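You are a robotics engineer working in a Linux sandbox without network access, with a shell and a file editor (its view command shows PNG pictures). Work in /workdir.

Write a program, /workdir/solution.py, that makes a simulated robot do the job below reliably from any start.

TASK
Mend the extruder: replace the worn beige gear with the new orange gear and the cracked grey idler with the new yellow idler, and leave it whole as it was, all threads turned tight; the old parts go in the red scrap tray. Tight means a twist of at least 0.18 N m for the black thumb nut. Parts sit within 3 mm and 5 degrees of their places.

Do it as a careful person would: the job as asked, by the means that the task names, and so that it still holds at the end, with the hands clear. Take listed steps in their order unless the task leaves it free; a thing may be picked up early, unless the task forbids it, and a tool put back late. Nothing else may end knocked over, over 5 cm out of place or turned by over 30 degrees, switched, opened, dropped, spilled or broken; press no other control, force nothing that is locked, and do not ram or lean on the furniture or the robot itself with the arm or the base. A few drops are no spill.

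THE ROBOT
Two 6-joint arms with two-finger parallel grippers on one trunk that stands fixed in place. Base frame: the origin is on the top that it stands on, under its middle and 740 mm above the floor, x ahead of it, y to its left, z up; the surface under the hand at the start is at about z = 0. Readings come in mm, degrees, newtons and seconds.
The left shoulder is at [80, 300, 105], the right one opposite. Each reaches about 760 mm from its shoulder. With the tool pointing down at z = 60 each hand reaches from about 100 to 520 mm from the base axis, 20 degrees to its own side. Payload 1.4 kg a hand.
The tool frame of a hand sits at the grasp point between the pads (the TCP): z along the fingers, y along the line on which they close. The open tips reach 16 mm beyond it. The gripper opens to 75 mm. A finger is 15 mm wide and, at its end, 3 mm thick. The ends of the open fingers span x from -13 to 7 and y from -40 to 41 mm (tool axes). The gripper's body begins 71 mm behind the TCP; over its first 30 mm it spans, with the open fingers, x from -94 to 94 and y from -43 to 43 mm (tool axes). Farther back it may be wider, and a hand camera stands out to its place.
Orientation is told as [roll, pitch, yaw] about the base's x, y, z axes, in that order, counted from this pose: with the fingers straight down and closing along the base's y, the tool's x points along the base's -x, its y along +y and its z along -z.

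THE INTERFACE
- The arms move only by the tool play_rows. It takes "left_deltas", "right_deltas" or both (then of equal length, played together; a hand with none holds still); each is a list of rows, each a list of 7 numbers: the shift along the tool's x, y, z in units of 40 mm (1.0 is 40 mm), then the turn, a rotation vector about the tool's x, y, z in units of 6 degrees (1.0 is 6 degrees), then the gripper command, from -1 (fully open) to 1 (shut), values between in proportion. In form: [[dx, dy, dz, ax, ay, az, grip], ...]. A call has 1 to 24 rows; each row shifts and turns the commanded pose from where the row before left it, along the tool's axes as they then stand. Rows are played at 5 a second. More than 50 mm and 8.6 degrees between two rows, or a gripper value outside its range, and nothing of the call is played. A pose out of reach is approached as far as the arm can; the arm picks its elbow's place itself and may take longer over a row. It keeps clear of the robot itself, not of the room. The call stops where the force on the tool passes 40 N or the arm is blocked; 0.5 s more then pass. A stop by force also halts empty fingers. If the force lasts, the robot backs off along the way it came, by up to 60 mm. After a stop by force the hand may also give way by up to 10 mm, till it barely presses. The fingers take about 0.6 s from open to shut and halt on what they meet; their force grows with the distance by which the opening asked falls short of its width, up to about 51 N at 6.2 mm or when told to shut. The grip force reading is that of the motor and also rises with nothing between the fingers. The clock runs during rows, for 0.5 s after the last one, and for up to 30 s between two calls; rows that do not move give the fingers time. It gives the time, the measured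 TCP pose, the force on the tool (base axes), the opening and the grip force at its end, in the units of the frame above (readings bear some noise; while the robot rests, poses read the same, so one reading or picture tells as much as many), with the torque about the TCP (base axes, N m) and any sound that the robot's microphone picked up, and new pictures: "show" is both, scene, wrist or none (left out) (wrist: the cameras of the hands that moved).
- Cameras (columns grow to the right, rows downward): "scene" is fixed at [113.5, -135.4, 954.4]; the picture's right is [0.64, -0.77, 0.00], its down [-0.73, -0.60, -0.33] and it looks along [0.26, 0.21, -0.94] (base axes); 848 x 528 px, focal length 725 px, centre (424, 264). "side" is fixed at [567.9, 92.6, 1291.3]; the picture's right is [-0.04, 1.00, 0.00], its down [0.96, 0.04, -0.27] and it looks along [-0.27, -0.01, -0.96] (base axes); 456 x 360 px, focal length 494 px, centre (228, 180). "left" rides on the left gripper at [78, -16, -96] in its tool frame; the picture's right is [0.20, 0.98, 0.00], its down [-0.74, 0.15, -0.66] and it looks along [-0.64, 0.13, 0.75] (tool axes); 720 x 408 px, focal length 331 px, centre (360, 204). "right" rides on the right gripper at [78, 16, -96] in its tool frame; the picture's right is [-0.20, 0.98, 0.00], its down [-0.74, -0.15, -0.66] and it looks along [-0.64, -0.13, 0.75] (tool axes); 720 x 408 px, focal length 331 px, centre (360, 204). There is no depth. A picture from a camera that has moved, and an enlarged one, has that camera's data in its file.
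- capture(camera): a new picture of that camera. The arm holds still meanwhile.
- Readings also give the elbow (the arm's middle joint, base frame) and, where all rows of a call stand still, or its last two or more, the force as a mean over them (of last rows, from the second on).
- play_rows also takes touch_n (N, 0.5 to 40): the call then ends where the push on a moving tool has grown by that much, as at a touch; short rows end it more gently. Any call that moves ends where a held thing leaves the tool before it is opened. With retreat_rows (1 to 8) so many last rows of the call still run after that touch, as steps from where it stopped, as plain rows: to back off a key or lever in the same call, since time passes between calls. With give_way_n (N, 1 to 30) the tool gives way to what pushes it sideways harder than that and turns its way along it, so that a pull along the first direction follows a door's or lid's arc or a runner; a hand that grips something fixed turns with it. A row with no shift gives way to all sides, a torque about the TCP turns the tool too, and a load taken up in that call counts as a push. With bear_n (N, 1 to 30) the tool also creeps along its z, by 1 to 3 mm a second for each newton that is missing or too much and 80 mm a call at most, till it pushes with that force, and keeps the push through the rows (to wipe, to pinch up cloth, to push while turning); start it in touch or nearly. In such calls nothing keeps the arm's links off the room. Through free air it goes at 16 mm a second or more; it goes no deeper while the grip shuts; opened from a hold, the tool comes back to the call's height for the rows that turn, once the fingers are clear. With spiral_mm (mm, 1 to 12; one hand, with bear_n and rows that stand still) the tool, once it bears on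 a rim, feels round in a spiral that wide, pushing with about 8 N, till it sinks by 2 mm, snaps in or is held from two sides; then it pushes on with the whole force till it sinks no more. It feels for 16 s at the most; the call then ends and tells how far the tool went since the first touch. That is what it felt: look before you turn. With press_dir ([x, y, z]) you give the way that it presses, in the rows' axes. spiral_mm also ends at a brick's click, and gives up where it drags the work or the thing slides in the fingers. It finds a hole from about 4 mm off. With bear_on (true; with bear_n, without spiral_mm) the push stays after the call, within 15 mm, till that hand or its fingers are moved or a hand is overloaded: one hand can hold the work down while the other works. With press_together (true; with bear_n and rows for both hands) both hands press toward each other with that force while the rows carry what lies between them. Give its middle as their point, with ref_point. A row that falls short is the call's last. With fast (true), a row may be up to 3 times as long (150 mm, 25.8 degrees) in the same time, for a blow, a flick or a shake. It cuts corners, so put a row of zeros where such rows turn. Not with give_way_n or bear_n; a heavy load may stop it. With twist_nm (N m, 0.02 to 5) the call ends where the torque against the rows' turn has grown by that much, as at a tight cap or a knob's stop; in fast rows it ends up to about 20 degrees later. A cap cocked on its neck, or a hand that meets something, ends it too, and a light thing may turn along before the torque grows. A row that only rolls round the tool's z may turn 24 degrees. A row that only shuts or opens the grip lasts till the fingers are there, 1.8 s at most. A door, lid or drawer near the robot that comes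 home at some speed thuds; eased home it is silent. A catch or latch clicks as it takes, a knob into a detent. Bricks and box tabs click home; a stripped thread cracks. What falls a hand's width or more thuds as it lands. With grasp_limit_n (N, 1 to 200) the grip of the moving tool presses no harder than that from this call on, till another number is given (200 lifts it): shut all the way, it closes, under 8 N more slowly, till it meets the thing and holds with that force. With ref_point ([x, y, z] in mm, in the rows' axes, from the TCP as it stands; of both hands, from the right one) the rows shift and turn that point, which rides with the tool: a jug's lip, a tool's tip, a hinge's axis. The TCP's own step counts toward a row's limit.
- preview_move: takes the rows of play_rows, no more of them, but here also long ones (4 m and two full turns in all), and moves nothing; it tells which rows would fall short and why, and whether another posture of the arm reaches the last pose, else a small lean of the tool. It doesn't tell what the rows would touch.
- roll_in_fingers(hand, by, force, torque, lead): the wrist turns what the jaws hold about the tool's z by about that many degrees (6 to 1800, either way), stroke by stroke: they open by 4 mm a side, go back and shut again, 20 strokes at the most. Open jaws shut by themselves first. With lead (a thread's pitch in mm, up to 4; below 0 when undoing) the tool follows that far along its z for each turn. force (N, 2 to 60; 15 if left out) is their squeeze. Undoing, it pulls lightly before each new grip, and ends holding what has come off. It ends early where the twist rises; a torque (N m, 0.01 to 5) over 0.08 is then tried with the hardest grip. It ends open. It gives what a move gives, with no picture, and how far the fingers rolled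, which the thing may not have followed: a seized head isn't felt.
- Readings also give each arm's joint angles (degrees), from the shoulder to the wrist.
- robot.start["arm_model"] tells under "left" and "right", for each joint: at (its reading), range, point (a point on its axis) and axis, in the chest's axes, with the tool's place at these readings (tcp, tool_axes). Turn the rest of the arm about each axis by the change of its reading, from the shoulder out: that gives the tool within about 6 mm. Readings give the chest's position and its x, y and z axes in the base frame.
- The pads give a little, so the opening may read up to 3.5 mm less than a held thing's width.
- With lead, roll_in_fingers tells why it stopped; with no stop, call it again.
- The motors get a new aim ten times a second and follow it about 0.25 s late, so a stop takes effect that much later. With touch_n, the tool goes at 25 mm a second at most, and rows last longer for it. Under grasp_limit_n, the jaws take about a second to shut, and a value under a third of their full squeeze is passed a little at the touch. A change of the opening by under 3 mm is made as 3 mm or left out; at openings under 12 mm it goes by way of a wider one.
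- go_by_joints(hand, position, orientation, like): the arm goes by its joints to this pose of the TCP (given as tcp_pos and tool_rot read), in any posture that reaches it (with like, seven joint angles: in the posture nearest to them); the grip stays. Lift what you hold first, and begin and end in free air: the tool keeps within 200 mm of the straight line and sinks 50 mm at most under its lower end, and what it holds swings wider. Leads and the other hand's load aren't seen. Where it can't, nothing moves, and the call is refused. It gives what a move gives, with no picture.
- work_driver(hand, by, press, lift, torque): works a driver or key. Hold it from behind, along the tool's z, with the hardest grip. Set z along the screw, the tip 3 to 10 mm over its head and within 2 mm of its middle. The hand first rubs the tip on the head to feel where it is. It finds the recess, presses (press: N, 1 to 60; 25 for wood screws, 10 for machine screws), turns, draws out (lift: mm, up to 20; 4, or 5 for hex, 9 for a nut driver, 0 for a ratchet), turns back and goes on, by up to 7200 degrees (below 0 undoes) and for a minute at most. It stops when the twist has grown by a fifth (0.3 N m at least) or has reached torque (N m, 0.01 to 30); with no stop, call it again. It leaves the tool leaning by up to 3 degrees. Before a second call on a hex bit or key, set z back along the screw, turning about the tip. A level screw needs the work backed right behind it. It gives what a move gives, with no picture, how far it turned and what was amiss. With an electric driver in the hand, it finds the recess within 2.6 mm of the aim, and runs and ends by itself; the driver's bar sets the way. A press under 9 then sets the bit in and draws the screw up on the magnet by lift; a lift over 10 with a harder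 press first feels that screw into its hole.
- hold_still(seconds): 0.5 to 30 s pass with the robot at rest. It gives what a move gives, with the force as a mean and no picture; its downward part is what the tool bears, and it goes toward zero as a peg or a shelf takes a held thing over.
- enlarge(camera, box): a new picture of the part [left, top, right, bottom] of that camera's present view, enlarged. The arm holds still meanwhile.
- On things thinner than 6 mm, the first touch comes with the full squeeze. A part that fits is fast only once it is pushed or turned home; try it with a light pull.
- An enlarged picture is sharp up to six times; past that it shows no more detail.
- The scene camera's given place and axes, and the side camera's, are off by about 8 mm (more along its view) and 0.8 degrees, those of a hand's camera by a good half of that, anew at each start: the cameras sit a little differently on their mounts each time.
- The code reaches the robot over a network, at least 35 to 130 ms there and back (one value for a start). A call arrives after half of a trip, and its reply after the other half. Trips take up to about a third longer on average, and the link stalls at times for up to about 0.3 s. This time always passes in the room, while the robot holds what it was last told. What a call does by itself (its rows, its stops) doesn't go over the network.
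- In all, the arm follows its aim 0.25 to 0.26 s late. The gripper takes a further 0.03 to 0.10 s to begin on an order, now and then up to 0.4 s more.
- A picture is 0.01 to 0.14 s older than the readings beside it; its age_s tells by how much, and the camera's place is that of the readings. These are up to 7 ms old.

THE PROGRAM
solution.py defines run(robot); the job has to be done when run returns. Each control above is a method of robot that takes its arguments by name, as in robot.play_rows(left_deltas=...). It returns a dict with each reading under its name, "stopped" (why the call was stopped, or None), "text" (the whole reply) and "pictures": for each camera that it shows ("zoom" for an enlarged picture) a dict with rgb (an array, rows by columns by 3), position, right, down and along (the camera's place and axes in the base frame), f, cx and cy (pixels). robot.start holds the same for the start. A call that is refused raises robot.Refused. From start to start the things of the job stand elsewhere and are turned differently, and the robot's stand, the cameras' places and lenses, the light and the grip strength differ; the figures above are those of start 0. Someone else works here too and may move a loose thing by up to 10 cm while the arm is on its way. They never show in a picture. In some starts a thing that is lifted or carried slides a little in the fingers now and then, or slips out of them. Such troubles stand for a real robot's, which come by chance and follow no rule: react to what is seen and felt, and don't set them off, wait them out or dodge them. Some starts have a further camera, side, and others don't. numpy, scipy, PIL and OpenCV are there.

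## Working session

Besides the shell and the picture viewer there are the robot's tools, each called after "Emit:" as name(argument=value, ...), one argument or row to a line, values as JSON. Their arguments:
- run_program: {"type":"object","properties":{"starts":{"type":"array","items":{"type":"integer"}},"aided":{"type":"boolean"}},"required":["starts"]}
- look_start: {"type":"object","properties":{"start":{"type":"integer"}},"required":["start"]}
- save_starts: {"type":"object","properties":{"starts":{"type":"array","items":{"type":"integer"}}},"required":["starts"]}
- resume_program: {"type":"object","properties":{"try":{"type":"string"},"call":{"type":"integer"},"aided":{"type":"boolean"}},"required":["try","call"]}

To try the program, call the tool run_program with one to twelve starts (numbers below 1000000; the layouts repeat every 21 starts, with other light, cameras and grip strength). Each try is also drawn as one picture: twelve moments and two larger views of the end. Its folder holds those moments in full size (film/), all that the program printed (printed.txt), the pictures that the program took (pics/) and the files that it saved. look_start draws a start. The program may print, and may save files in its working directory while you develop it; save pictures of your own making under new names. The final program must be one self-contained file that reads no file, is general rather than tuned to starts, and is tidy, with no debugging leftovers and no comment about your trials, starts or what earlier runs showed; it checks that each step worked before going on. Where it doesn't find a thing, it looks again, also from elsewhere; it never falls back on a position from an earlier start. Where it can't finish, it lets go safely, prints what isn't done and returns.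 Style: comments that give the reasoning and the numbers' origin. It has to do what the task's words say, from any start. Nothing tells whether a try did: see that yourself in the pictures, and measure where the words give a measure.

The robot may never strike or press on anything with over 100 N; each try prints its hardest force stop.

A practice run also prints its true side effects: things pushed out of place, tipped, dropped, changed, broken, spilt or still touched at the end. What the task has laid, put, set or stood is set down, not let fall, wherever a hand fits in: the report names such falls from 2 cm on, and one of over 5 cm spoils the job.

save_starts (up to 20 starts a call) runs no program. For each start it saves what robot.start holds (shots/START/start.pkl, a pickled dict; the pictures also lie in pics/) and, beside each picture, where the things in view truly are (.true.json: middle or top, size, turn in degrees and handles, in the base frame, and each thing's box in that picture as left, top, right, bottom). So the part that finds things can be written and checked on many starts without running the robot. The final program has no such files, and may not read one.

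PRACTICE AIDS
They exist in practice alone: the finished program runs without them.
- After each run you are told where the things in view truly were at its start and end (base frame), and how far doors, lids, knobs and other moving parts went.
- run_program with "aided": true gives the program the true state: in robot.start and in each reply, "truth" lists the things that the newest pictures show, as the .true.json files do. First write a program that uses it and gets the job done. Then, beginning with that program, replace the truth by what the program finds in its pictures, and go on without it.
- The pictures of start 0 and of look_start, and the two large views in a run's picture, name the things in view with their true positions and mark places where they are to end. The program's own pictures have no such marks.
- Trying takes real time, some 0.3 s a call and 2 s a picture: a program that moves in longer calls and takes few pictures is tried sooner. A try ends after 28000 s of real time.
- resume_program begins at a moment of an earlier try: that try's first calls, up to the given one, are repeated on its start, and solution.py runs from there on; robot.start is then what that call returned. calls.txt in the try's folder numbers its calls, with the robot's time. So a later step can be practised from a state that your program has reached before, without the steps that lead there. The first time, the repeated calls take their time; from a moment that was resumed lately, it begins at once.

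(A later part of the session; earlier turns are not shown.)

```bash
cd /workdir && ls && wc -l src/*.py
```

```text
build.py
cls.py
d1.py
d2.py
dev.py
dims.py
lg.sh
mont.py
off.py
old
ov.py
pics
runs
shots
solution.py
src
start0
sub.py
t1.py
t2.py
t3.py
v
  260 src/arm.py
  268 src/bench.py
   74 src/dbg.py
    8 src/exp.py
   71 src/geo.py
    6 src/head.py
  652 src/job.py
   78 src/parts.py
  223 src/see.py
  123 src/shapes.py
 1763 total
```

```bash
cd /workdir && cat src/head.py src/geo.py src/shapes.py
```

```text
"""Mends the extruder with the left arm and its hand camera.

The thumb nut and the cover come off and are laid aside, the old idler and gear go in the scrap tray,
the new ones go on, and the cover and the nut go back. The arm's readings are some degrees off, so
each grasp and each fit is lined up by what the camera shows of the fingers, the part and its place.
"""
import re
from contextlib import suppress
from functools import lru_cache
from itertools import product

import cv2
import numpy as np
from scipy.spatial.transform import Rotation

# ------------------------------------------------------------------------------------------------
# Poses: 4 x 4 matrices, in mm and degrees throughout
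# ------------------------------------------------------------------------------------------------

X, Y, Z = np.eye(3)
DOWN = np.diag([-1.0, 1.0, -1.0])   # the tool's axes at roll = pitch = yaw = 0


def rotvec(v):
    return cv2.Rodrigues(np.radians(np.asarray(v, float)))[0]


def turn_of(T):
    return Rotation.from_matrix(T[:3, :3]).as_rotvec(degrees=True)


def pose(p=(0, 0, 0), R=np.eye(3)):
    T = np.eye(4)
    T[:3, :3], T[:3, 3] = R, p
    return T


def spin(yaw):
    return pose(R=rotvec(yaw * Z))


def inv(T):
    return pose(-T[:3, :3].T @ T[:3, 3], T[:3, :3].T)


def apply(T, p):
    return np.asarray(p, float) @ T[:3, :3].T + T[:3, 3]


def unit(v):
    return v / np.maximum(np.linalg.norm(v, axis=-1, keepdims=True), 1e-9)


def nudged(T, x, pivot=np.zeros(3)):
    """T shifted by x[:3] and turned by x[3:] about the pivot, all in T's own axes."""
    return T @ pose(pivot + x[:3], rotvec(x[3:])) @ pose(-pivot)


def nudge_between(A, B, pivot=np.zeros(3)):
    D = inv(A) @ B
    return np.r_[apply(D, pivot) - pivot, turn_of(D)]


def raised(T, height):
    return pose(height * Z) @ T


def tilt_of(T):
    return np.degrees(np.arccos(np.clip(T[2, 2], -1, 1)))


def yaw_of(T):
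    return np.degrees(np.arctan2(T[1, 0] - T[0, 1], T[0, 0] + T[1, 1]))


def levelled(T, within=180):
    return pose(T[:3, 3]) @ spin(yaw_of(T)) if tilt_of(T) < within else T
from geo import *  # DEV


# ------------------------------------------------------------------------------------------------
# Shapes: things are built of convex solids, which tell what they hide and where their edges are
# ------------------------------------------------------------------------------------------------

METAL, MAT, WOOD, TEAL, ORANGE, YELLOW, RED, BEIGE, BLACK, GREY, WHITE = range(11)


class Solid:
    """Bounding planes, and edge samples as (point, direction, one face's normal, the other's)."""

    def __init__(self, colour, normals, offsets, edges, bevel=0.0, weight=1.0, barrel=None):
        self.colour, self.bevel, self.weight, self.barrel = colour, bevel, weight, barrel
        self.normals, self.offsets = np.array(normals, float), np.array(offsets, float)
        self.edges = np.concatenate(edges)


def line(p, q, face, other, step, trim):
    length = max(np.linalg.norm(q - p) - 2 * trim, 0.0)
    n = int(round(length / step))
    along = (np.arange(n)[:, None] + 0.5) / max(n, 1) - 0.5
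    rest = [np.tile(v, (n, 1)) for v in (unit(q - p), face, other)]
    return np.stack([(p + q) / 2 + along * length * unit(q - p)] + rest, axis=1)


def prism(colour, low, high, bevel=0.0, weight=1.0, step=2.5, ends=True, sides=True):
    """The solid between two level outlines with the same number of corners."""
    low, high = np.array(low, float), np.array(high, float)
    middle, n = (low.mean(0) + high.mean(0)) / 2, len(low)
    walls = unit(np.cross(np.roll(low, -1, 0) - low, high - low))
    walls *= np.sign((walls * (low - middle)).sum(1))[:, None]
    edges = [np.zeros((0, 4, 3))]
    for k in range(n):
        if sides:
            edges.append(line(low[k], high[k], walls[k - 1], walls[k], step, bevel))
        if ends:
            edges.append(line(low[k], low[(k + 1) % n], walls[k], -Z, step, bevel))
            edges.append(line(high[k], high[(k + 1) % n], walls[k], Z, step, bevel))
    offsets = np.r_[(walls * low).sum(1), high[0, 2], -low[0, 2]]
    return Solid(colour, np.r_[walls, [Z, -Z]], offsets, edges, bevel, weight)


def oblong(x, y, z):
    return [(x[0], y[0], z), (x[1], y[0], z), (x[1], y[1], z), (x[0], y[1], z)]


def box(colour, x, y, z, bevel=0.0, weight=1.0, step=2.5):
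    return prism(colour, oblong(x, y, z[0]), oblong(x, y, z[1]), bevel, weight, step)


def ring(x, y, r, z, n, face):
    a = (np.arange(n) + 0.5) * 2 * np.pi / n
    out = np.c_[np.cos(a), np.sin(a), 0 * a]
    return np.stack([[x, y, z] + r * out, np.cross(Z, out), np.tile(face * Z, (n, 1)), out], axis=1)


def cylinder(colour, x, y, r, z, bevel=0.0, weight=1.0):
    n, out = int(np.clip(4 * r, 14, 60)), ring(0, 0, 1, 0, 16, 1)[:, 0]
    return Solid(colour, np.r_[out, [Z, -Z]], np.r_[out[:, :2] @ [x, y] + r, z[1], -z[0]],
                 [ring(x, y, r, z[1], n, 1), ring(x, y, r, z[0], n, -1)], bevel, weight,
                 (x, y, r, z[0] + bevel, z[1] - bevel))


def hole(x, y, r, z, weight=1.0):
    """The rims of a hole through a part that is z high. Its two planes enclose nothing, so it hides nothing."""
    rims = np.r_[ring(x, y, r, z, 16, 1), ring(x, y, r, 0, 16, -1)]
    rims[:, 3] = 0.02 * rims[:, 3] - rims[:, 2]
    return Solid(METAL, [Z, -Z], [-9, -9], [rims], weight=weight)


class Shape:
    """Solids gathered into arrays. Each piece is (solids, where their origin lies)."""

    def __init__(self, *pieces):
        placed = [(s, np.array(at, float)) for solids, at in pieces for s in solids]
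        self.colour, self.bevel, self.weight = (
            np.array([getattr(s, name) for s, _ in placed]) for name in ('colour', 'bevel', 'weight'))
        self.normals = np.concatenate([s.normals for s, _ in placed])
        self.offsets = np.concatenate([s.offsets + s.normals @ at for s, at in placed])
        self.starts = np.cumsum([0] + [len(s.offsets) for s, _ in placed[:-1]])
        self.edges = np.concatenate([s.edges + np.outer([1, 0, 0, 0], at) for s, at in placed])
        self.owner = np.concatenate([np.full(len(s.edges), k) for k, (s, _) in enumerate(placed)])
        self.barrels = [(k, s.barrel + np.r_[at[:2], 0, at[2], at[2]])
                        for k, (s, at) in enumerate(placed) if s.barrel]
        self.points = self.edges[:, 0]
        self.middle = (self.points.min(0) + self.points.max(0)) / 2

    def depths(self, T, rays, grow=0.0):
        """For each ray from the camera and each solid, the depth at which it enters (or inf)."""
        rate = (rays @ T[:3, :3] @ self.normals.T + 1e-9).astype(np.float32)
        t = (self.offsets + grow - self.normals @ inv(T)[:3, 3]).astype(np.float32) / rate
        enter = np.maximum.reduceat(np.where(rate < 0, t, 0), self.starts, axis=1)
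        leave = np.minimum.reduceat(np.where(rate > 0, t, np.inf), self.starts, axis=1)
        return np.where(enter < leave, enter, np.inf)

    def distance(self, points):
        """How far points lie outside the shape, at the least; negative inside."""
        beyond = points @ self.normals.T - self.offsets
        return np.maximum.reduceat(beyond, self.starts, axis=1).min(axis=1)

    def outline(self, eye):
        """The edges that face the eye: points, outward directions, is it a silhouette, solid."""
        p, along, a, b = self.edges.transpose(1, 0, 2)
        bevel = self.bevel[self.owner, None]
        p = p - bevel * (a + b)
        ray = unit(p - eye)
        sees_a, sees_b = (ray * a).sum(1) < 0, (ray * b).sum(1) < 0
        out = unit(np.cross(along, ray))
        out *= np.where((out * (a + b)).sum(1) < 0, -1, 1)[:, None]
        rim = sees_a != sees_b
        p = p + bevel * np.where(rim[:, None], out, unit(a + b))
        rows = [np.c_[p, out, rim, self.owner][sees_a | sees_b]]
        for k, (x, y, r, z0, z1) in self.barrels:
            to, z = eye[:2] - [x, y], np.arange(z0 + 1.5, z1 - 1, 2.0)
            half = np.arccos(min(1.0, r / np.hypot(*to)))
            for angle in np.arctan2(to[1], to[0]) + np.array([half, -half]):
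                out = np.tile([np.cos(angle), np.sin(angle), 0], (len(z), 1))
                rows.append(np.c_[out[:, :2] * r + [x, y], z, out, z * 0 + 1, z * 0 + k])
        rows = np.concatenate(rows)
        rows = rows[self.weight[rows[:, 7].astype(int)] > 0]
        return rows[:, :3], rows[:, 3:6], rows[:, 6] > 0, rows[:, 7].astype(int)
```

```bash
cd /workdir && cat src/see.py src/parts.py
```

```text
from shapes import *  # DEV


# ------------------------------------------------------------------------------------------------
# Seeing: colours in a picture, and fitting a shape's edges to it
# ------------------------------------------------------------------------------------------------

MAT_COLOUR = np.array([0.74, 1.0, 1.32])   # the blue mat under neutral light; it sets the white balance


def hue_saturation(rgb):
    hsv = cv2.cvtColor(np.ascontiguousarray(rgb, np.float32), cv2.COLOR_RGB2HSV)
    return hsv[..., 0], hsv[..., 1], hsv[..., 2]


def colours_of(rgb, white):
    """A colour class for each pixel of a picture that is scaled so that the mat's green is 1."""
    h, s, v = hue_saturation(rgb)
    r, g, b = rgb.transpose(2, 0, 1)
    rules = [(ORANGE, (h > 11) & (h < 34) & (r > 1.45 * g) & (s > 0.52) & (v > 0.45)),
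             (YELLOW, (h > 33) & (h < 75) & (g > 1.9 * b) & (v > 0.45)),
             (RED, ((h <= 11) | (h > 340)) & (s > 0.35) & (v > 0.55)),
             (MAT, (h > 201) & (h < 228) & (s > np.where(v > 0.7, 0.28, 0.36)) & (v > 0.4)),
             (TEAL, (h > 145) & (h < 200) & (s > 0.13) & (v > 0.3)),
             (BLACK, v < 0.6),
             (WOOD, (h > 25) & (h < 60) & (s > 0.38)),
             (BEIGE, (h > 20) & (h < 65) & (s > 0.17)),
             (WHITE, v > white)]
    return np.select([mask for _, mask in rules], [c for c, _ in rules], GREY).astype(np.uint8)


def shows_as(classes, colour):
    """Plain colours fall in several classes, with the light and with what their gloss mirrors."""
    plain = {BLACK: (BLACK, GREY), GREY: (BLACK, GREY, BEIGE, WOOD, WHITE), BEIGE: (GREY, BEIGE, WOOD, WHITE)}
    return np.isin(classes, plain.get(colour, colour))


class View:
    """A picture of the hand's camera. `mat` is the mat's colour as last seen, in case none shows."""

    def __init__(self, picture, mat):
        self.rgb = np.asarray(picture['rgb']).astype(np.float32)
        self.f, self.centre = float(picture['f']), np.array([picture['cx'], picture['cy']]) - 0.5
        self.size = np.array(self.rgb.shape[1::-1])
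        smooth = cv2.GaussianBlur(self.rgb, (0, 0), 0.8)
        h, s, v = hue_saturation(smooth)
        blue = (h > 198) & (h < 235) & (s > 0.33) & (v > 50)
        self.mat = np.median(smooth[blue], axis=0) if blue.mean() > 0.06 else mat
        self.colours = colours_of(smooth * MAT_COLOUR / self.mat, min(1.5, 235 / self.mat[1]))

    def project(self, p):
        return self.centre + self.f * p[..., :2] / np.maximum(p[..., 2:], 1.0)

    def rays(self, uv):
        uv = np.asarray(uv, float)
        return np.concatenate([(uv - self.centre) / self.f, np.ones(uv.shape[:-1] + (1,))], axis=-1)

    def holds(self, uv, margin=0):
        return ((uv >= margin) & (uv <= self.size - 1 - margin)).all(axis=-1)

    def colour_at(self, uv):
        u, v = np.moveaxis(np.clip(np.round(uv), 0, self.size - 1).astype(int), -1, 0)
        return self.colours[v, u]


def first_hit(scene, rays, grow=0.0):
    """Depth and colour of what each ray meets first in the scene: [(shape, pose in the camera)]."""
    depth, colour = np.full(len(rays), np.inf), np.full(len(rays), -1)
    for shape, T in scene:
        d = shape.depths(T, rays, grow)
        nearer = d.min(1) < depth
        depth[nearer], colour[nearer] = d.min(1)[nearer], shape.colour[d.argmin(1)][nearer]
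    return depth, colour


def visible_edges(view, shape, T, others):
    """The shape's edge samples that the view shows, with their pixels, normals and backgrounds."""
    p, out, rim, owner = shape.outline(inv(T)[:3, 3])
    seen = apply(T, p)
    keep = view.holds(view.project(seen), 4) & (seen[:, 2] > 20)
    p, out, rim, owner, seen = (a[keep] for a in (p, out, rim, owner, seen))
    own = shape.depths(T, seen / seen[:, 2:], -0.3)
    own[np.arange(len(p)), owner] = np.inf
    # Other things count as 1 mm larger, so that their edges are not taken for this one's.
    keep = np.minimum(own.min(1), first_hit(others, seen / seen[:, 2:], 1.0)[0] + 3) > seen[:, 2] - 0.5
    p, out, rim, owner, seen = (a[keep] for a in (p, out, rim, owner, seen))
    uv = view.project(seen)
    normal = unit(view.project(seen + 0.1 * out @ T[:3, :3].T) - uv)
    behind = first_hit([(shape, T)] + list(others), view.rays(uv + 3 * normal))[1]
    return p, uv, normal, rim, owner, behind


def edge_candidates(view, uv, normal, colour, contrasts, reach):
    """The four likeliest edges along each normal: their offsets in pixels and scores up to 1."""
    s = np.arange(-reach - 3, reach + 4)
    across = uv[:, None] + s[:, None] * normal[:, None]
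    along = normal[:, None, ::-1] * [-1, 1]
    profile = sum(cv2.remap(view.rgb, (across + k * along).astype(np.float32), None, cv2.INTER_LINEAR,
                            borderMode=cv2.BORDER_REPLICATE) for k in (-2, -1, 0, 1, 2)) / 5
    slope = np.linalg.norm(profile[:, 3:-1] - profile[:, 1:-3], axis=2)
    before, here, after = slope[:, :-2], slope[:, 1:-1], slope[:, 2:]
    offset = s[3:-3] + np.clip(0.5 * (before - after) / np.minimum(before - 2 * here + after, -1e-6), -0.5, 0.5)
    # Strength by ratios, so that exposure doesn't matter; a change of tint counts more than one of shade.
    log = np.log(profile + 10)
    change = log[:, 5:-1] - log[:, 1:-5]
    shade = change.mean(2)
    strength = np.sqrt(0.5 * shade ** 2 + 3 * ((change - shade[..., None]) ** 2).sum(2))
    score = np.clip((strength - 0.03) / 0.17, 0, 1) * ((here >= before) & (here > after))
    # A coloured solid must show its colour inside the edge, and lose it outside if the background differs.
    own = (view.colour_at(across) == colour[:, None]) * 0.5
    inside, outside = own[:, :-6] + own[:, 1:-5], own[:, 5:-1] + own[:, 6:]
    vivid = np.isin(colour, (TEAL, ORANGE, YELLOW, RED))
    score[vivid] *= 0.1 + 0.9 * inside[vivid]
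    score[vivid & contrasts] *= 1 - 0.9 * outside[vivid & contrasts]
    dark = (colour == BLACK) & contrasts
    score[dark] *= np.where(shade[dark] > 0, 1, 0.2)
    best = np.argsort(-score * np.exp(-0.5 * (offset / reach) ** 2), axis=1)[:, :4]
    return np.take_along_axis(offset, best, 1), np.take_along_axis(score, best, 1)


class Fit:
    """The pose of a shape that best explains the edges in some views from one place of the camera.

    sights: [(view, shape, other things that may hide it)]; guess: its pose in the camera's axes;
    spread: the guess's standard deviations along and about the shape's axes, turning about pivot.
    Gives pose, quality (the share of its outline that the views bear out), the number of outline
    samples in view, and information (the inverse covariance, by the views alone).
    """

    def __init__(self, sights, guess, spread, pivot=None):
        self.guess, self.spread = guess, np.array(spread, float)
        self.pivot = sights[0][1].middle if pivot is None else pivot
        self.pose, self.quality, self.samples, self.information = guess, 0.0, 0, np.zeros((6, 6))
        view, shape, _ = sights[0]
        doubt = self.spread[:2].max() + np.radians(self.spread[3:].max()) * 15
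        reach = int(np.clip(2.5 * doubt * view.f / max(apply(guess, shape.middle)[2], 50), 6, 45))
        if self.improve(sights[:1], reach, 32):
            for reach, tries in ((8, 8), (4, 1), (3, 1)):
                self.improve(sights, reach, tries)

    def measure(self, view, shape, others, reach):
        p, uv, normal, rim, owner, behind = visible_edges(view, shape, self.pose, others)
        if not len(p):
            return np.zeros((0, 6)), np.zeros((0, 4)), np.zeros((0, 4)), np.zeros(0)
        colour = shape.colour[owner]
        contrasts = rim & (behind != colour)
        offset, score = edge_candidates(view, uv, normal, colour, contrasts, reach)
        seen = apply(self.pose, p)
        pull = np.c_[normal, -(normal * seen[:, :2]).sum(1) / seen[:, 2]] * view.f / seen[:, 2:]
        pull = pull @ self.pose[:3, :3]
        weight = shape.weight[owner] * np.where(contrasts, 1, np.where(rim, 0.5, 0.25))
        return np.c_[pull, np.radians(np.cross(p - self.pivot, pull))], offset, score, weight

    def improve(self, sights, reach, tries):
        """Anneals several starting poses toward the edges within reach, and keeps the best."""
        J, offset, score, weight = (np.concatenate(a) for a in zip(*(self.measure(*s, reach) for s in sights)))
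        if len(J) < 12:
            return False
        prior, home = np.diag(self.spread ** -2), nudge_between(self.pose, self.guess, self.pivot)
        scatter = np.linalg.inv(prior + J.T @ J / len(J) * (4 / reach) ** 2)
        x = np.random.default_rng(0).multivariate_normal(np.zeros(6), 2 * scatter, tries)
        x[0] = 0
        squares = (J[:, :, None] * J[:, None]).reshape(-1, 36)
        for sigma in np.geomspace(reach / 3, max(0.8, reach / 16), 8):
            near = score * np.exp(-0.5 * ((offset - (x @ J.T)[..., None]) / sigma) ** 2)
            total = near.sum(2)
            # Neighbouring samples share their errors, so each counts as twice as noisy as it looks.
            w = weight * total / (total + 0.15) / (2 * sigma) ** 2
            information = (w @ squares).reshape(-1, 6, 6)
            pulled = (w * (near * offset).sum(2) / (total + 1e-9)) @ J + prior @ home
            x = np.linalg.solve(information + prior, pulled[..., None])[..., 0]
        merit = 0.3 * np.log1p(total / 0.3) @ weight - 0.5 * (((x - home) / self.spread) ** 2).sum(1)
        best = merit.argmax()
        close = np.abs(offset - (J @ x[best])[:, None]) < 1.5
        self.quality = (score * close).max(1) @ weight / weight.sum()
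        self.pose, self.samples = nudged(self.pose, x[best], self.pivot), len(J)
        self.information = information[best]
        return True


def colour_match(view, shape, T, colour, others):
    """Share of the shape's visible area of this colour that has it in the view, and that area in px."""
    uv = view.project(apply(T, shape.points))
    low, high = np.maximum(uv.min(0), 0), np.minimum(uv.max(0), view.size - 1)
    if (high - low).min() < 4:
        return 0.0, 0.0
    grid = np.stack(np.meshgrid(*np.linspace(low, high, 28).T), -1).reshape(-1, 2)
    depth, expected = first_hit([(shape, T)], view.rays(grid), -0.5)
    grid = grid[(expected == colour) & (depth < first_hit(others, view.rays(grid), 0.5)[0])]
    if len(grid) < 8:
        return 0.0, 0.0
    return shows_as(view.colour_at(grid), colour).mean(), len(grid) * np.prod(high - low) / 27 ** 2


class Patches:
    """Where a view shows a colour that the known things in it don't account for."""

    def __init__(self, view, colour, known):
        self.view, self.colour = view, colour
        coarse = np.dstack(np.meshgrid(*[np.arange(2, size, 4) for size in view.size]))
        depth, theirs = first_hit(known, view.rays(coarse.reshape(-1, 2)), 2.5)
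        self.depth, self.unclear = (
            cv2.resize(np.float32(a).reshape(coarse.shape[:2]), tuple(view.size), interpolation=cv2.INTER_NEAREST)
            for a in (depth, shows_as(theirs, colour) | (theirs == METAL) | (depth < 140) & (theirs == BLACK)))
        self.mask = (shows_as(view.colours, colour) & (self.unclear == 0)).astype(np.uint8)

    def blobs(self):
        mask = cv2.morphologyEx(self.mask, cv2.MORPH_OPEN, np.ones((3, 3)))
        count, labels = cv2.connectedComponents(cv2.dilate(mask, np.ones((7, 7))))
        blobs = [np.argwhere((labels == k) & (mask > 0))[:, ::-1] for k in range(1, count)]
        return [blob for blob in blobs if len(blob) > 60]

    def overlap(self, shape, T, corners):
        """How well a pose (in the camera) covers what lies within the corners, and the pixels from its middle to that."""
        view = self.view
        uv = np.r_[np.clip(view.project(apply(T, shape.points[::3])), 0, view.size - 1), corners]
        grid = np.stack(np.meshgrid(*np.linspace(uv.min(0), uv.max(0), 24).T), -1).reshape(-1, 2)
        (u, v), (depth, colour) = grid.T.astype(int), first_hit([(shape, T)], view.rays(grid))
        tells = (self.unclear[v, u] == 0) & ((depth < self.depth[v, u] + 8) | np.isinf(depth)) & (colour != METAL)
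        expected, found = tells & (colour == self.colour), tells & (self.mask[v, u] > 0)
        if not expected.any() or not found.any():
            return 0.0, np.zeros(2)
        return (expected & found).sum() / (expected | found).sum(), grid[found].mean(0) - grid[expected].mean(0)
from see import *  # DEV


# ------------------------------------------------------------------------------------------------
# The things of the job, measured from pictures. The extruder's origin is on the table under its
# shaft, with y toward the idler's pins. A loose part has these axes too, and its origin on its
# underside.
# ------------------------------------------------------------------------------------------------

def both(make):
    return [make(side) for side in (-1, 1)]


FRAME = [box(GREY, (-50, 50), (-78, 58), (0, 5), 0.5, step=4),
         *[cylinder(BLACK, x, y, 4.25, (5, 7), weight=0.6) for x in (-43, 43) for y in (-70.5, 50.5)],
         *[box(METAL, (-36, 36), y, (5, 44), 1, 0.4, 4) for y in ((38, 46), (-68, -60))],
         box(METAL, (-21, 21), (-56, -14), (10, 44), weight=0),                     # motor
         box(TEAL, (-38, 38), (-70, 48), (44, 54), 2, step=3),                      # deck
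         cylinder(METAL, 0, -35, 11, (55, 65), weight=0),                           # pinion
         cylinder(TEAL, 0, -54, 5, (54, 80), weight=0.5),                           # post
         *both(lambda side: cylinder(TEAL, 24 * side, 30, 6, (54, 67), weight=0.5)),
         *both(lambda side: cylinder(METAL, 24 * side, 30, 3, (67, 92), 0.8)),      # pins
         cylinder(METAL, 0, 0, 4, (54, 80)), cylinder(METAL, 0, 0, 3, (80, 101), 0.5)]

TRAY = [box(RED, (-84, 84), (-49, 49), (0, 24), 2, step=5)]
TRAY_WALLS = Shape(([*both(lambda side: box(RED, sorted((78 * side, 84 * side)), (-49, 49), (0, 24))),
                     *both(lambda side: box(RED, (-84, 84), sorted((43 * side, 49 * side)), (0, 24)))], (0, 0, 0)))
TRAY_FLOOR = 4.0


TOOTH = 360 / 34   # degrees from one of the gear's teeth to the next
HUB = [cylinder(METAL, 0, 0, 9.9, (10.6, 24)), cylinder(METAL, 0, 0, 7, (0, 2), weight=0), hole(0, 0, 4.2, 24)]


def gear_solids(colour):
    """As it looks from afar, where the teeth blur into a rim."""
    return [cylinder(colour, 0, 0, 26, (2, 10.6)), *HUB]


def toothed_solids(colour):
    tooth = [[(23.5, -1.5, z), (27, -0.53, z), (27, 0.53, z), (23.5, 1.5, z)] for z in (2, 10.6)]
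    teeth = [prism(colour, *apply(spin(k * TOOTH), tooth), step=1.5, sides=False) for k in range(34)]
    return [cylinder(colour, 0, 0, 24, (2, 10.6), weight=0), *HUB, *teeth]


def idler_solids(colour):
    return [box(colour, (-33, 33), (-8, 8), (0, 13), 1.2, step=2),
            box(colour, (-4.3, 4.3), (-13.7, -7), (10.5, 13), 0.4, step=1.5),       # the roller's tab
            cylinder(METAL, 0, -10, 8, (3, 10), weight=0.7), hole(0, -10, 2.4, 13),
            *both(lambda side: hole(24 * side, 0, 3.5, 13))]


COVER = [box(TEAL, (-14, 14), (-60, 20), (0, 8), 1, step=2), box(TEAL, (-32, 32), (20, 40), (0, 8), 1, step=2),
         hole(0, 0, 3.8, 8), *both(lambda side: hole(24 * side, 30, 3.8, 8))]

NUT = [cylinder(BLACK, 0, 0, 12.7, (4, 13)), cylinder(BLACK, 0, 0, 7, (0, 4), weight=0.3), hole(0, 0, 3, 13, 0.5)]
PITCH = 1.0    # the stud is an M6
THREAD = 5.5   # how high over its seat the nut stands where the thread begins

# A finger's outline in the tool's axes: z, how far it reaches back along x, and its thickness.
FINGER = [(16, -6.7, 2.3), (13, -9.7, 3.0), (4, -19.1, 4.7), (-6, -27.2, 6.15), (-18, -37.1, 10.1),
          (-30, -46.7, 15.3), (-42, -82, 20.2), (-52, -95, 24.3)]


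def hand_shape(opening):
    solids = [box(BLACK, (-97, 7), (-62, 62), (-110, -54), weight=0, step=12)]
    for side in (-1, 1):
        levels = [oblong((back, 6.2), side * (opening / 2 + np.array([0.04 * (16 - z), thick])), z)
                  for z, back, thick in FINGER]
        solids += [prism(BLACK, low, high, step=1.5, ends=high is levels[0])
                   for high, low in zip(levels, levels[1:])]
    return Shape((solids, (0, 0, 0)))


@lru_cache
def hand_points(opening):
    """Points on the outline of the hand with its camera."""
    return np.r_[hand_shape(min(opening, 75)).points, box(BLACK, (60, 97), (-36, 4), (-116, -76), step=4).edges[:, 0]]
```

```bash
cd /workdir && cat src/arm.py
```

```text
from parts import *  # DEV


# ------------------------------------------------------------------------------------------------
# The left arm. All moves are planned in joint angles, where its friction and its errors live.
# ------------------------------------------------------------------------------------------------

class Trouble(Exception):
    """A step didn't come out as it should; it may be tried again."""


class Slipped(Trouble):
    """The part has left the fingers."""


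JOINTS = [0, 1, 3, 4, 5, 6]   # the third of the seven angles that are read is always zero
OPEN = 75.0
ROW_UNITS = np.array([40.0, 40, 40, 6, 6, 6])


def tool_reading(reply):
    R = Rotation.from_euler('xyz', reply['left_tool_rot'], degrees=True).as_matrix()
    return pose(reply['left_tcp_pos'], R @ DOWN)


def drawn_in(q):
    """The same bearing and turn of the wrist, with the hand high up and near the arm's foot."""
    return np.array([q[0], 5, 85, 85, 90, q[5]])


class Chain:
    """Kinematics by the joint axes that the robot tells."""

    def __init__(self, start):
        model, chest = start['arm_model']['left'], np.array(start['chest position'])
        self.at = np.array(model['at'])[JOINTS]
        self.low, self.high = np.array(model['range'])[JOINTS].T
        self.points, self.axes = np.array(model['point'])[JOINTS] + chest, unit(np.array(model['axis'])[JOINTS])
        self.tool = pose(model['tcp'] + chest, Rotation.from_matrix(np.array(model['tool_axes']).T).as_matrix())
        self.base = self.points[0] * [1, 1, 0]

    def frames(self, q):
        T, points, axes = np.eye(4), [], []
        for p, a, angle in zip(self.points, self.axes, q - self.at):
            points.append(apply(T, p))
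            axes.append(T[:3, :3] @ a)
            R = rotvec(a * angle)
            T = T @ pose(p - R @ p, R)
        return T @ self.tool, np.array(points), np.array(axes)

    def fk(self, q):
        return self.frames(q)[0]

    def ik(self, T, q=None):
        if q is None:   # begin with the elbow up and the arm pointing at the place
            bearing = np.degrees(np.arctan2(*(T[:3, 3] - self.base)[1::-1]))
            q = [-bearing, 15, 80, 75, 90, (yaw_of(T @ pose(R=DOWN)) - bearing + 180) % 360 - 180]
        q = np.array(q, float)
        for _ in range(30):
            now, points, axes = self.frames(q)
            miss = np.r_[T[:3, 3] - now[:3, 3], turn_of(T @ inv(now))]
            if np.abs(miss).max() < 0.003:
                q[5] = (q[5] + 180) % 360 - 180
                return q
            J = np.vstack([np.radians(np.cross(axes, now[:3, 3] - points)).T, axes.T])
            step = np.linalg.solve(J.T @ J + 1e-4 * np.eye(6), J.T @ miss)
            q += step * min(1.0, 20 / np.abs(step).max())
        return None

    def leaning_ik(self, T, q=None):
        """High up or far out the tool can't point straight down; it then leans outward as much as it must."""
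        axis = np.cross(unit((T[:3, 3] - self.base) * [1, 1, 0]), Z)
        for lean in range(0, 60, 2):
            found = self.ik(pose(T[:3, 3], rotvec(axis * lean) @ T[:3, :3]), q)
            if found is not None and found[3] < self.high[3] - 1 and found[2] > 20:
                return found
        raise Trouble('a place is out of reach')

    def margin(self, q):
        return -99.0 if q is None else min((q - self.low).min(), (self.high - q).min())


class Arm:
    # Each joint trails its aim by up to a degree. An approach that always turns the joints the same
    # way (that of a descent) and ends slowly leaves the same lag each time, so it can be allowed for.
    BACK = np.array([1.5, 1.5, 2.5, -2.5, 1.5, 1.5])
    FRICTION = np.array([0.5, 0.5, 0.9, 0.6, 0.55, 0.55])
    RAMP = [1, 1, 0.8, 0.6, 0.4, 0.3, 0.2, 0.1, 0]
    TRAVEL_HEIGHT = 155.0   # a held part then passes 25 mm over the extruder's stud

    def __init__(self, robot):
        self.robot, self.chain = robot, Chain(robot.start)
        self.error = np.zeros(8)   # what the six joints truly differ from their readings, and two sags
        self.lag = np.sign(self.BACK) * self.FRICTION
        self.grip, self.holding = -1.0, False
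        self.note(robot.start)
        self.take_aim(self.q)

    def take_aim(self, q):
        """aim: the joint angles last asked for. command: the pose that the robot has summed up from the rows."""
        self.aim, self.command = q.copy(), self.chain.fk(q)

    def note(self, reply):
        self.reply, self.opening = reply, reply['left_gripper_width']
        angles = np.array(reply['left_joint angles'])[JOINTS]
        finer = self.chain.ik(tool_reading(reply), angles)
        self.q = angles if finer is None else finer

    def deviation(self, q, error):
        """Shoulder and elbow sag in proportion to how far out from them the wrist is."""
        points = self.chain.frames(q)[1]
        levers = np.linalg.norm((points[3] - points[1:3])[:, :2], axis=1) / 250 - 0.8
        return error[:6] + np.r_[0, error[6:8] * levers, 0, 0, 0]

    def tool_at(self, q, error=None):
        return self.chain.fk(q + self.deviation(q, self.error if error is None else error))

    @property
    def tool(self):
        return self.tool_at(self.q)

    def joints_for(self, T, near=None):
        q = self.chain.ik(T, near)
        return None if q is None else q - self.deviation(q, self.error)

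    def reach(self, T):
        q = self.chain.leaning_ik(T)
        return q - self.deviation(q, self.error)

    def nearness_to_body(self, T):
        """Asks the robot about the way down to a pose and round it: a cost, or inf where it would meet its body."""
        trials = [(np.inf, shift) for shift in ((150 - T[2, 3]) * Z, -25 * T[:3, 2], -3 * Z)]
        trials += [(cost, gap * way - 3 * Z) for cost, gap in ((6, 8), (2, 22)) for way in (-X, Y, -Y)]
        try:
            ends = [self.reach(pose(shift) @ T) for _, shift in trials]
        except Trouble:
            return np.inf
        aims = [*np.linspace(drawn_in(self.aim), drawn_in(ends[0]), 10), *ends]
        poses = [self.command] + [self.chain.fk(np.clip(q, self.chain.low + 2, self.chain.high - 2)) for q in aims]
        rows = [[*nudge_between(A, B) / ROW_UNITS, -1] for A, B in zip(poses, poses[1:])]
        text = self.robot.preview_move(left_deltas=rows)['text']
        if 'fall short' in text: say('  preview', T[:3, 3], ends[1], text[:200])  # DEV
        met = re.search(r'row (\d+): the arm would meet', text)
        return trials[max(int(met[1]) - 11, 0)][0] if met else 0

    def play(self, aims, rest=1):
        """Runs through the aims, in rows of up to 36 mm and 7.5 degrees, and rests."""
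        rows = []
        for aim in aims:
            aim = np.clip(aim, self.chain.low + 1, self.chain.high - 1)
            whole, turns = nudge_between(self.chain.fk(self.aim), self.chain.fk(aim)), aim - self.aim
            count = max(np.linalg.norm(whole[:3]) / 36, np.linalg.norm(whole[3:]) / 7.5,
                        np.abs(turns[:5]).max() / 5, abs(turns[5] - turns[0]) / 7)
            for q in np.linspace(self.aim, aim, int(count) + 2)[1:]:
                # The robot drops a row's finest digits; what is rounded off here goes into the next row.
                step = np.round(nudge_between(self.command, self.chain.fk(q)) / ROW_UNITS * 500) / 500
                rows.append([*step, self.grip])
                self.aim, self.command = q, nudged(self.command, step * ROW_UNITS)
        self.send(rows + [[0] * 6 + [self.grip]] * rest)

    def roll(self, angle, pace=15.0, **options):
        """Turns about the tool's own axis, anticlockwise as seen from above, by `pace` degrees a row."""
        count = int(np.ceil(abs(angle) / pace))
        turn = round(-angle / count / 6, 3)
        for _ in range(count):
            self.command = self.command @ spin(6 * turn)
            self.aim = self.chain.ik(self.command, self.aim)
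        return self.send([[0, 0, 0, 0, 0, turn, self.grip]] * count + [[0] * 6 + [self.grip]], **options)

    def send(self, rows, **options):
        for first in range(0, len(rows), 24):
            try:
                reply = self.robot.play_rows(left_deltas=rows[first:first + 24], **options)
            except self.robot.Refused as refusal:
                self.take_aim(self.q)
                self.renew_aim()
                raise Trouble(f'a move was refused ({refusal})')
            self.note(reply)
            say('  play', len(rows), self.q - self.aim, reply['left_force'], reply['left_ft_torque'][2], self.opening, reply['stopped'], extra(reply))  # DEV
            why = reply['stopped'] or ('out of reach' if 'out of reach' in reply['text'] else '')
            if why:
                self.take_aim(self.q)   # the robot has set its aim to about where it is
            if self.holding and (self.opening < 6 or 'left the tool' in why):
                self.holding = False
                raise Slipped('it slipped out of the fingers')
            if why and not (options and 'torque' in why):
                raise Trouble(f'the arm was stopped ({why})')
            if why:
                return True
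        return False

    def set_opening(self, opening):
        self.grip = float(np.clip(1 - 2 * opening / OPEN, -1, 1))
        self.play([], rest=2)

    def shift(self, shift, step=4.0):
        """Straight on from the present aim."""
        shares = np.linspace(0, 1, int(np.linalg.norm(shift) / step) + 2)[1:]
        self.play([self.chain.leaning_ik(pose(share * shift) @ self.command, self.aim) for share in shares])

    def renew_aim(self):
        """The robot's sum of the rows drifts from this one's; a move to the aim as such sets both equal."""
        q = np.clip(self.aim, self.chain.low + 2, self.chain.high - 2)
        T = self.chain.fk(q)
        angles = Rotation.from_matrix(T[:3, :3] @ DOWN).as_euler('xyz', degrees=True)
        try:
            self.note(self.robot.go_by_joints(hand='left', position=T[:3, 3].tolist(), orientation=angles.tolist(),
                                              like=np.insert(q, 2, 0).tolist()))
        except self.robot.Refused as e:  # DEV
            say('  resync refused', e)  # DEV
            return  # DEV
        except self.robot.Refused:
            return   # too near something for such a move; the next one makes up for it
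        say('  resync', self.q - q, self.reply['stopped'], extra(self.reply))  # DEV
        self.take_aim(q)

    def rise(self):
        """Straight up to the travelling height."""
        height = self.TRAVEL_HEIGHT - self.tool[2, 3]
        if height > 10:
            self.shift(height * Z, 15)
            self.renew_aim()

    def swing(self, q):
        """To joint angles high over the table. A long swing is made with the arm drawn in."""
        self.rise()
        aims = [q]
        if abs(q[0] - self.aim[0]) > 12:
            aims = [drawn_in(a) if a[1] > 15 else a for a in (self.aim, q)] + aims
        self.play(aims)

    def travel(self, T):
        """To the pose, from straight above."""
        height = max(self.TRAVEL_HEIGHT - T[2, 3], 0)
        self.swing(self.reach(raised(T, height)))
        steps = np.linspace(height, 0, int(height / 15) + 2)[1:]
        self.play([self.reach(raised(T, h)) + self.lag for h in steps if h > 18])

    def settle_within(self, T, slack, tries=5):
        """Joints stick and slip by chance, so the approach is made again till it comes out close enough."""
        for _ in range(tries):
            self.settle(T)
            if self.is_at(T, slack):
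                break

    def is_at(self, T, slack):
        miss = nudge_between(T, self.tool)
        say('  miss', miss)  # DEV
        return np.linalg.norm(miss[:2]) < slack and abs(miss[2]) < 4 and np.abs(miss[3:]).max() < 1.5 * slack

    def settle(self, T, onward=None):
        """The slow approach to a pose from 20 mm higher up. With onward, it runs on by that shift."""
        q = self.reach(T)
        aims = [q + self.lag - share * self.BACK for share in self.RAMP]
        if onward is not None:
            shares = np.linspace(0, 1, int(np.linalg.norm(onward) / 2.5) + 2)[1:]
            aims += [self.reach(pose(share * onward) @ T) + self.lag for share in shares]
        self.play(aims)
        if onward is None and np.abs(q - self.q).max() < 2:
            self.lag += 0.6 * (q - self.q)
```

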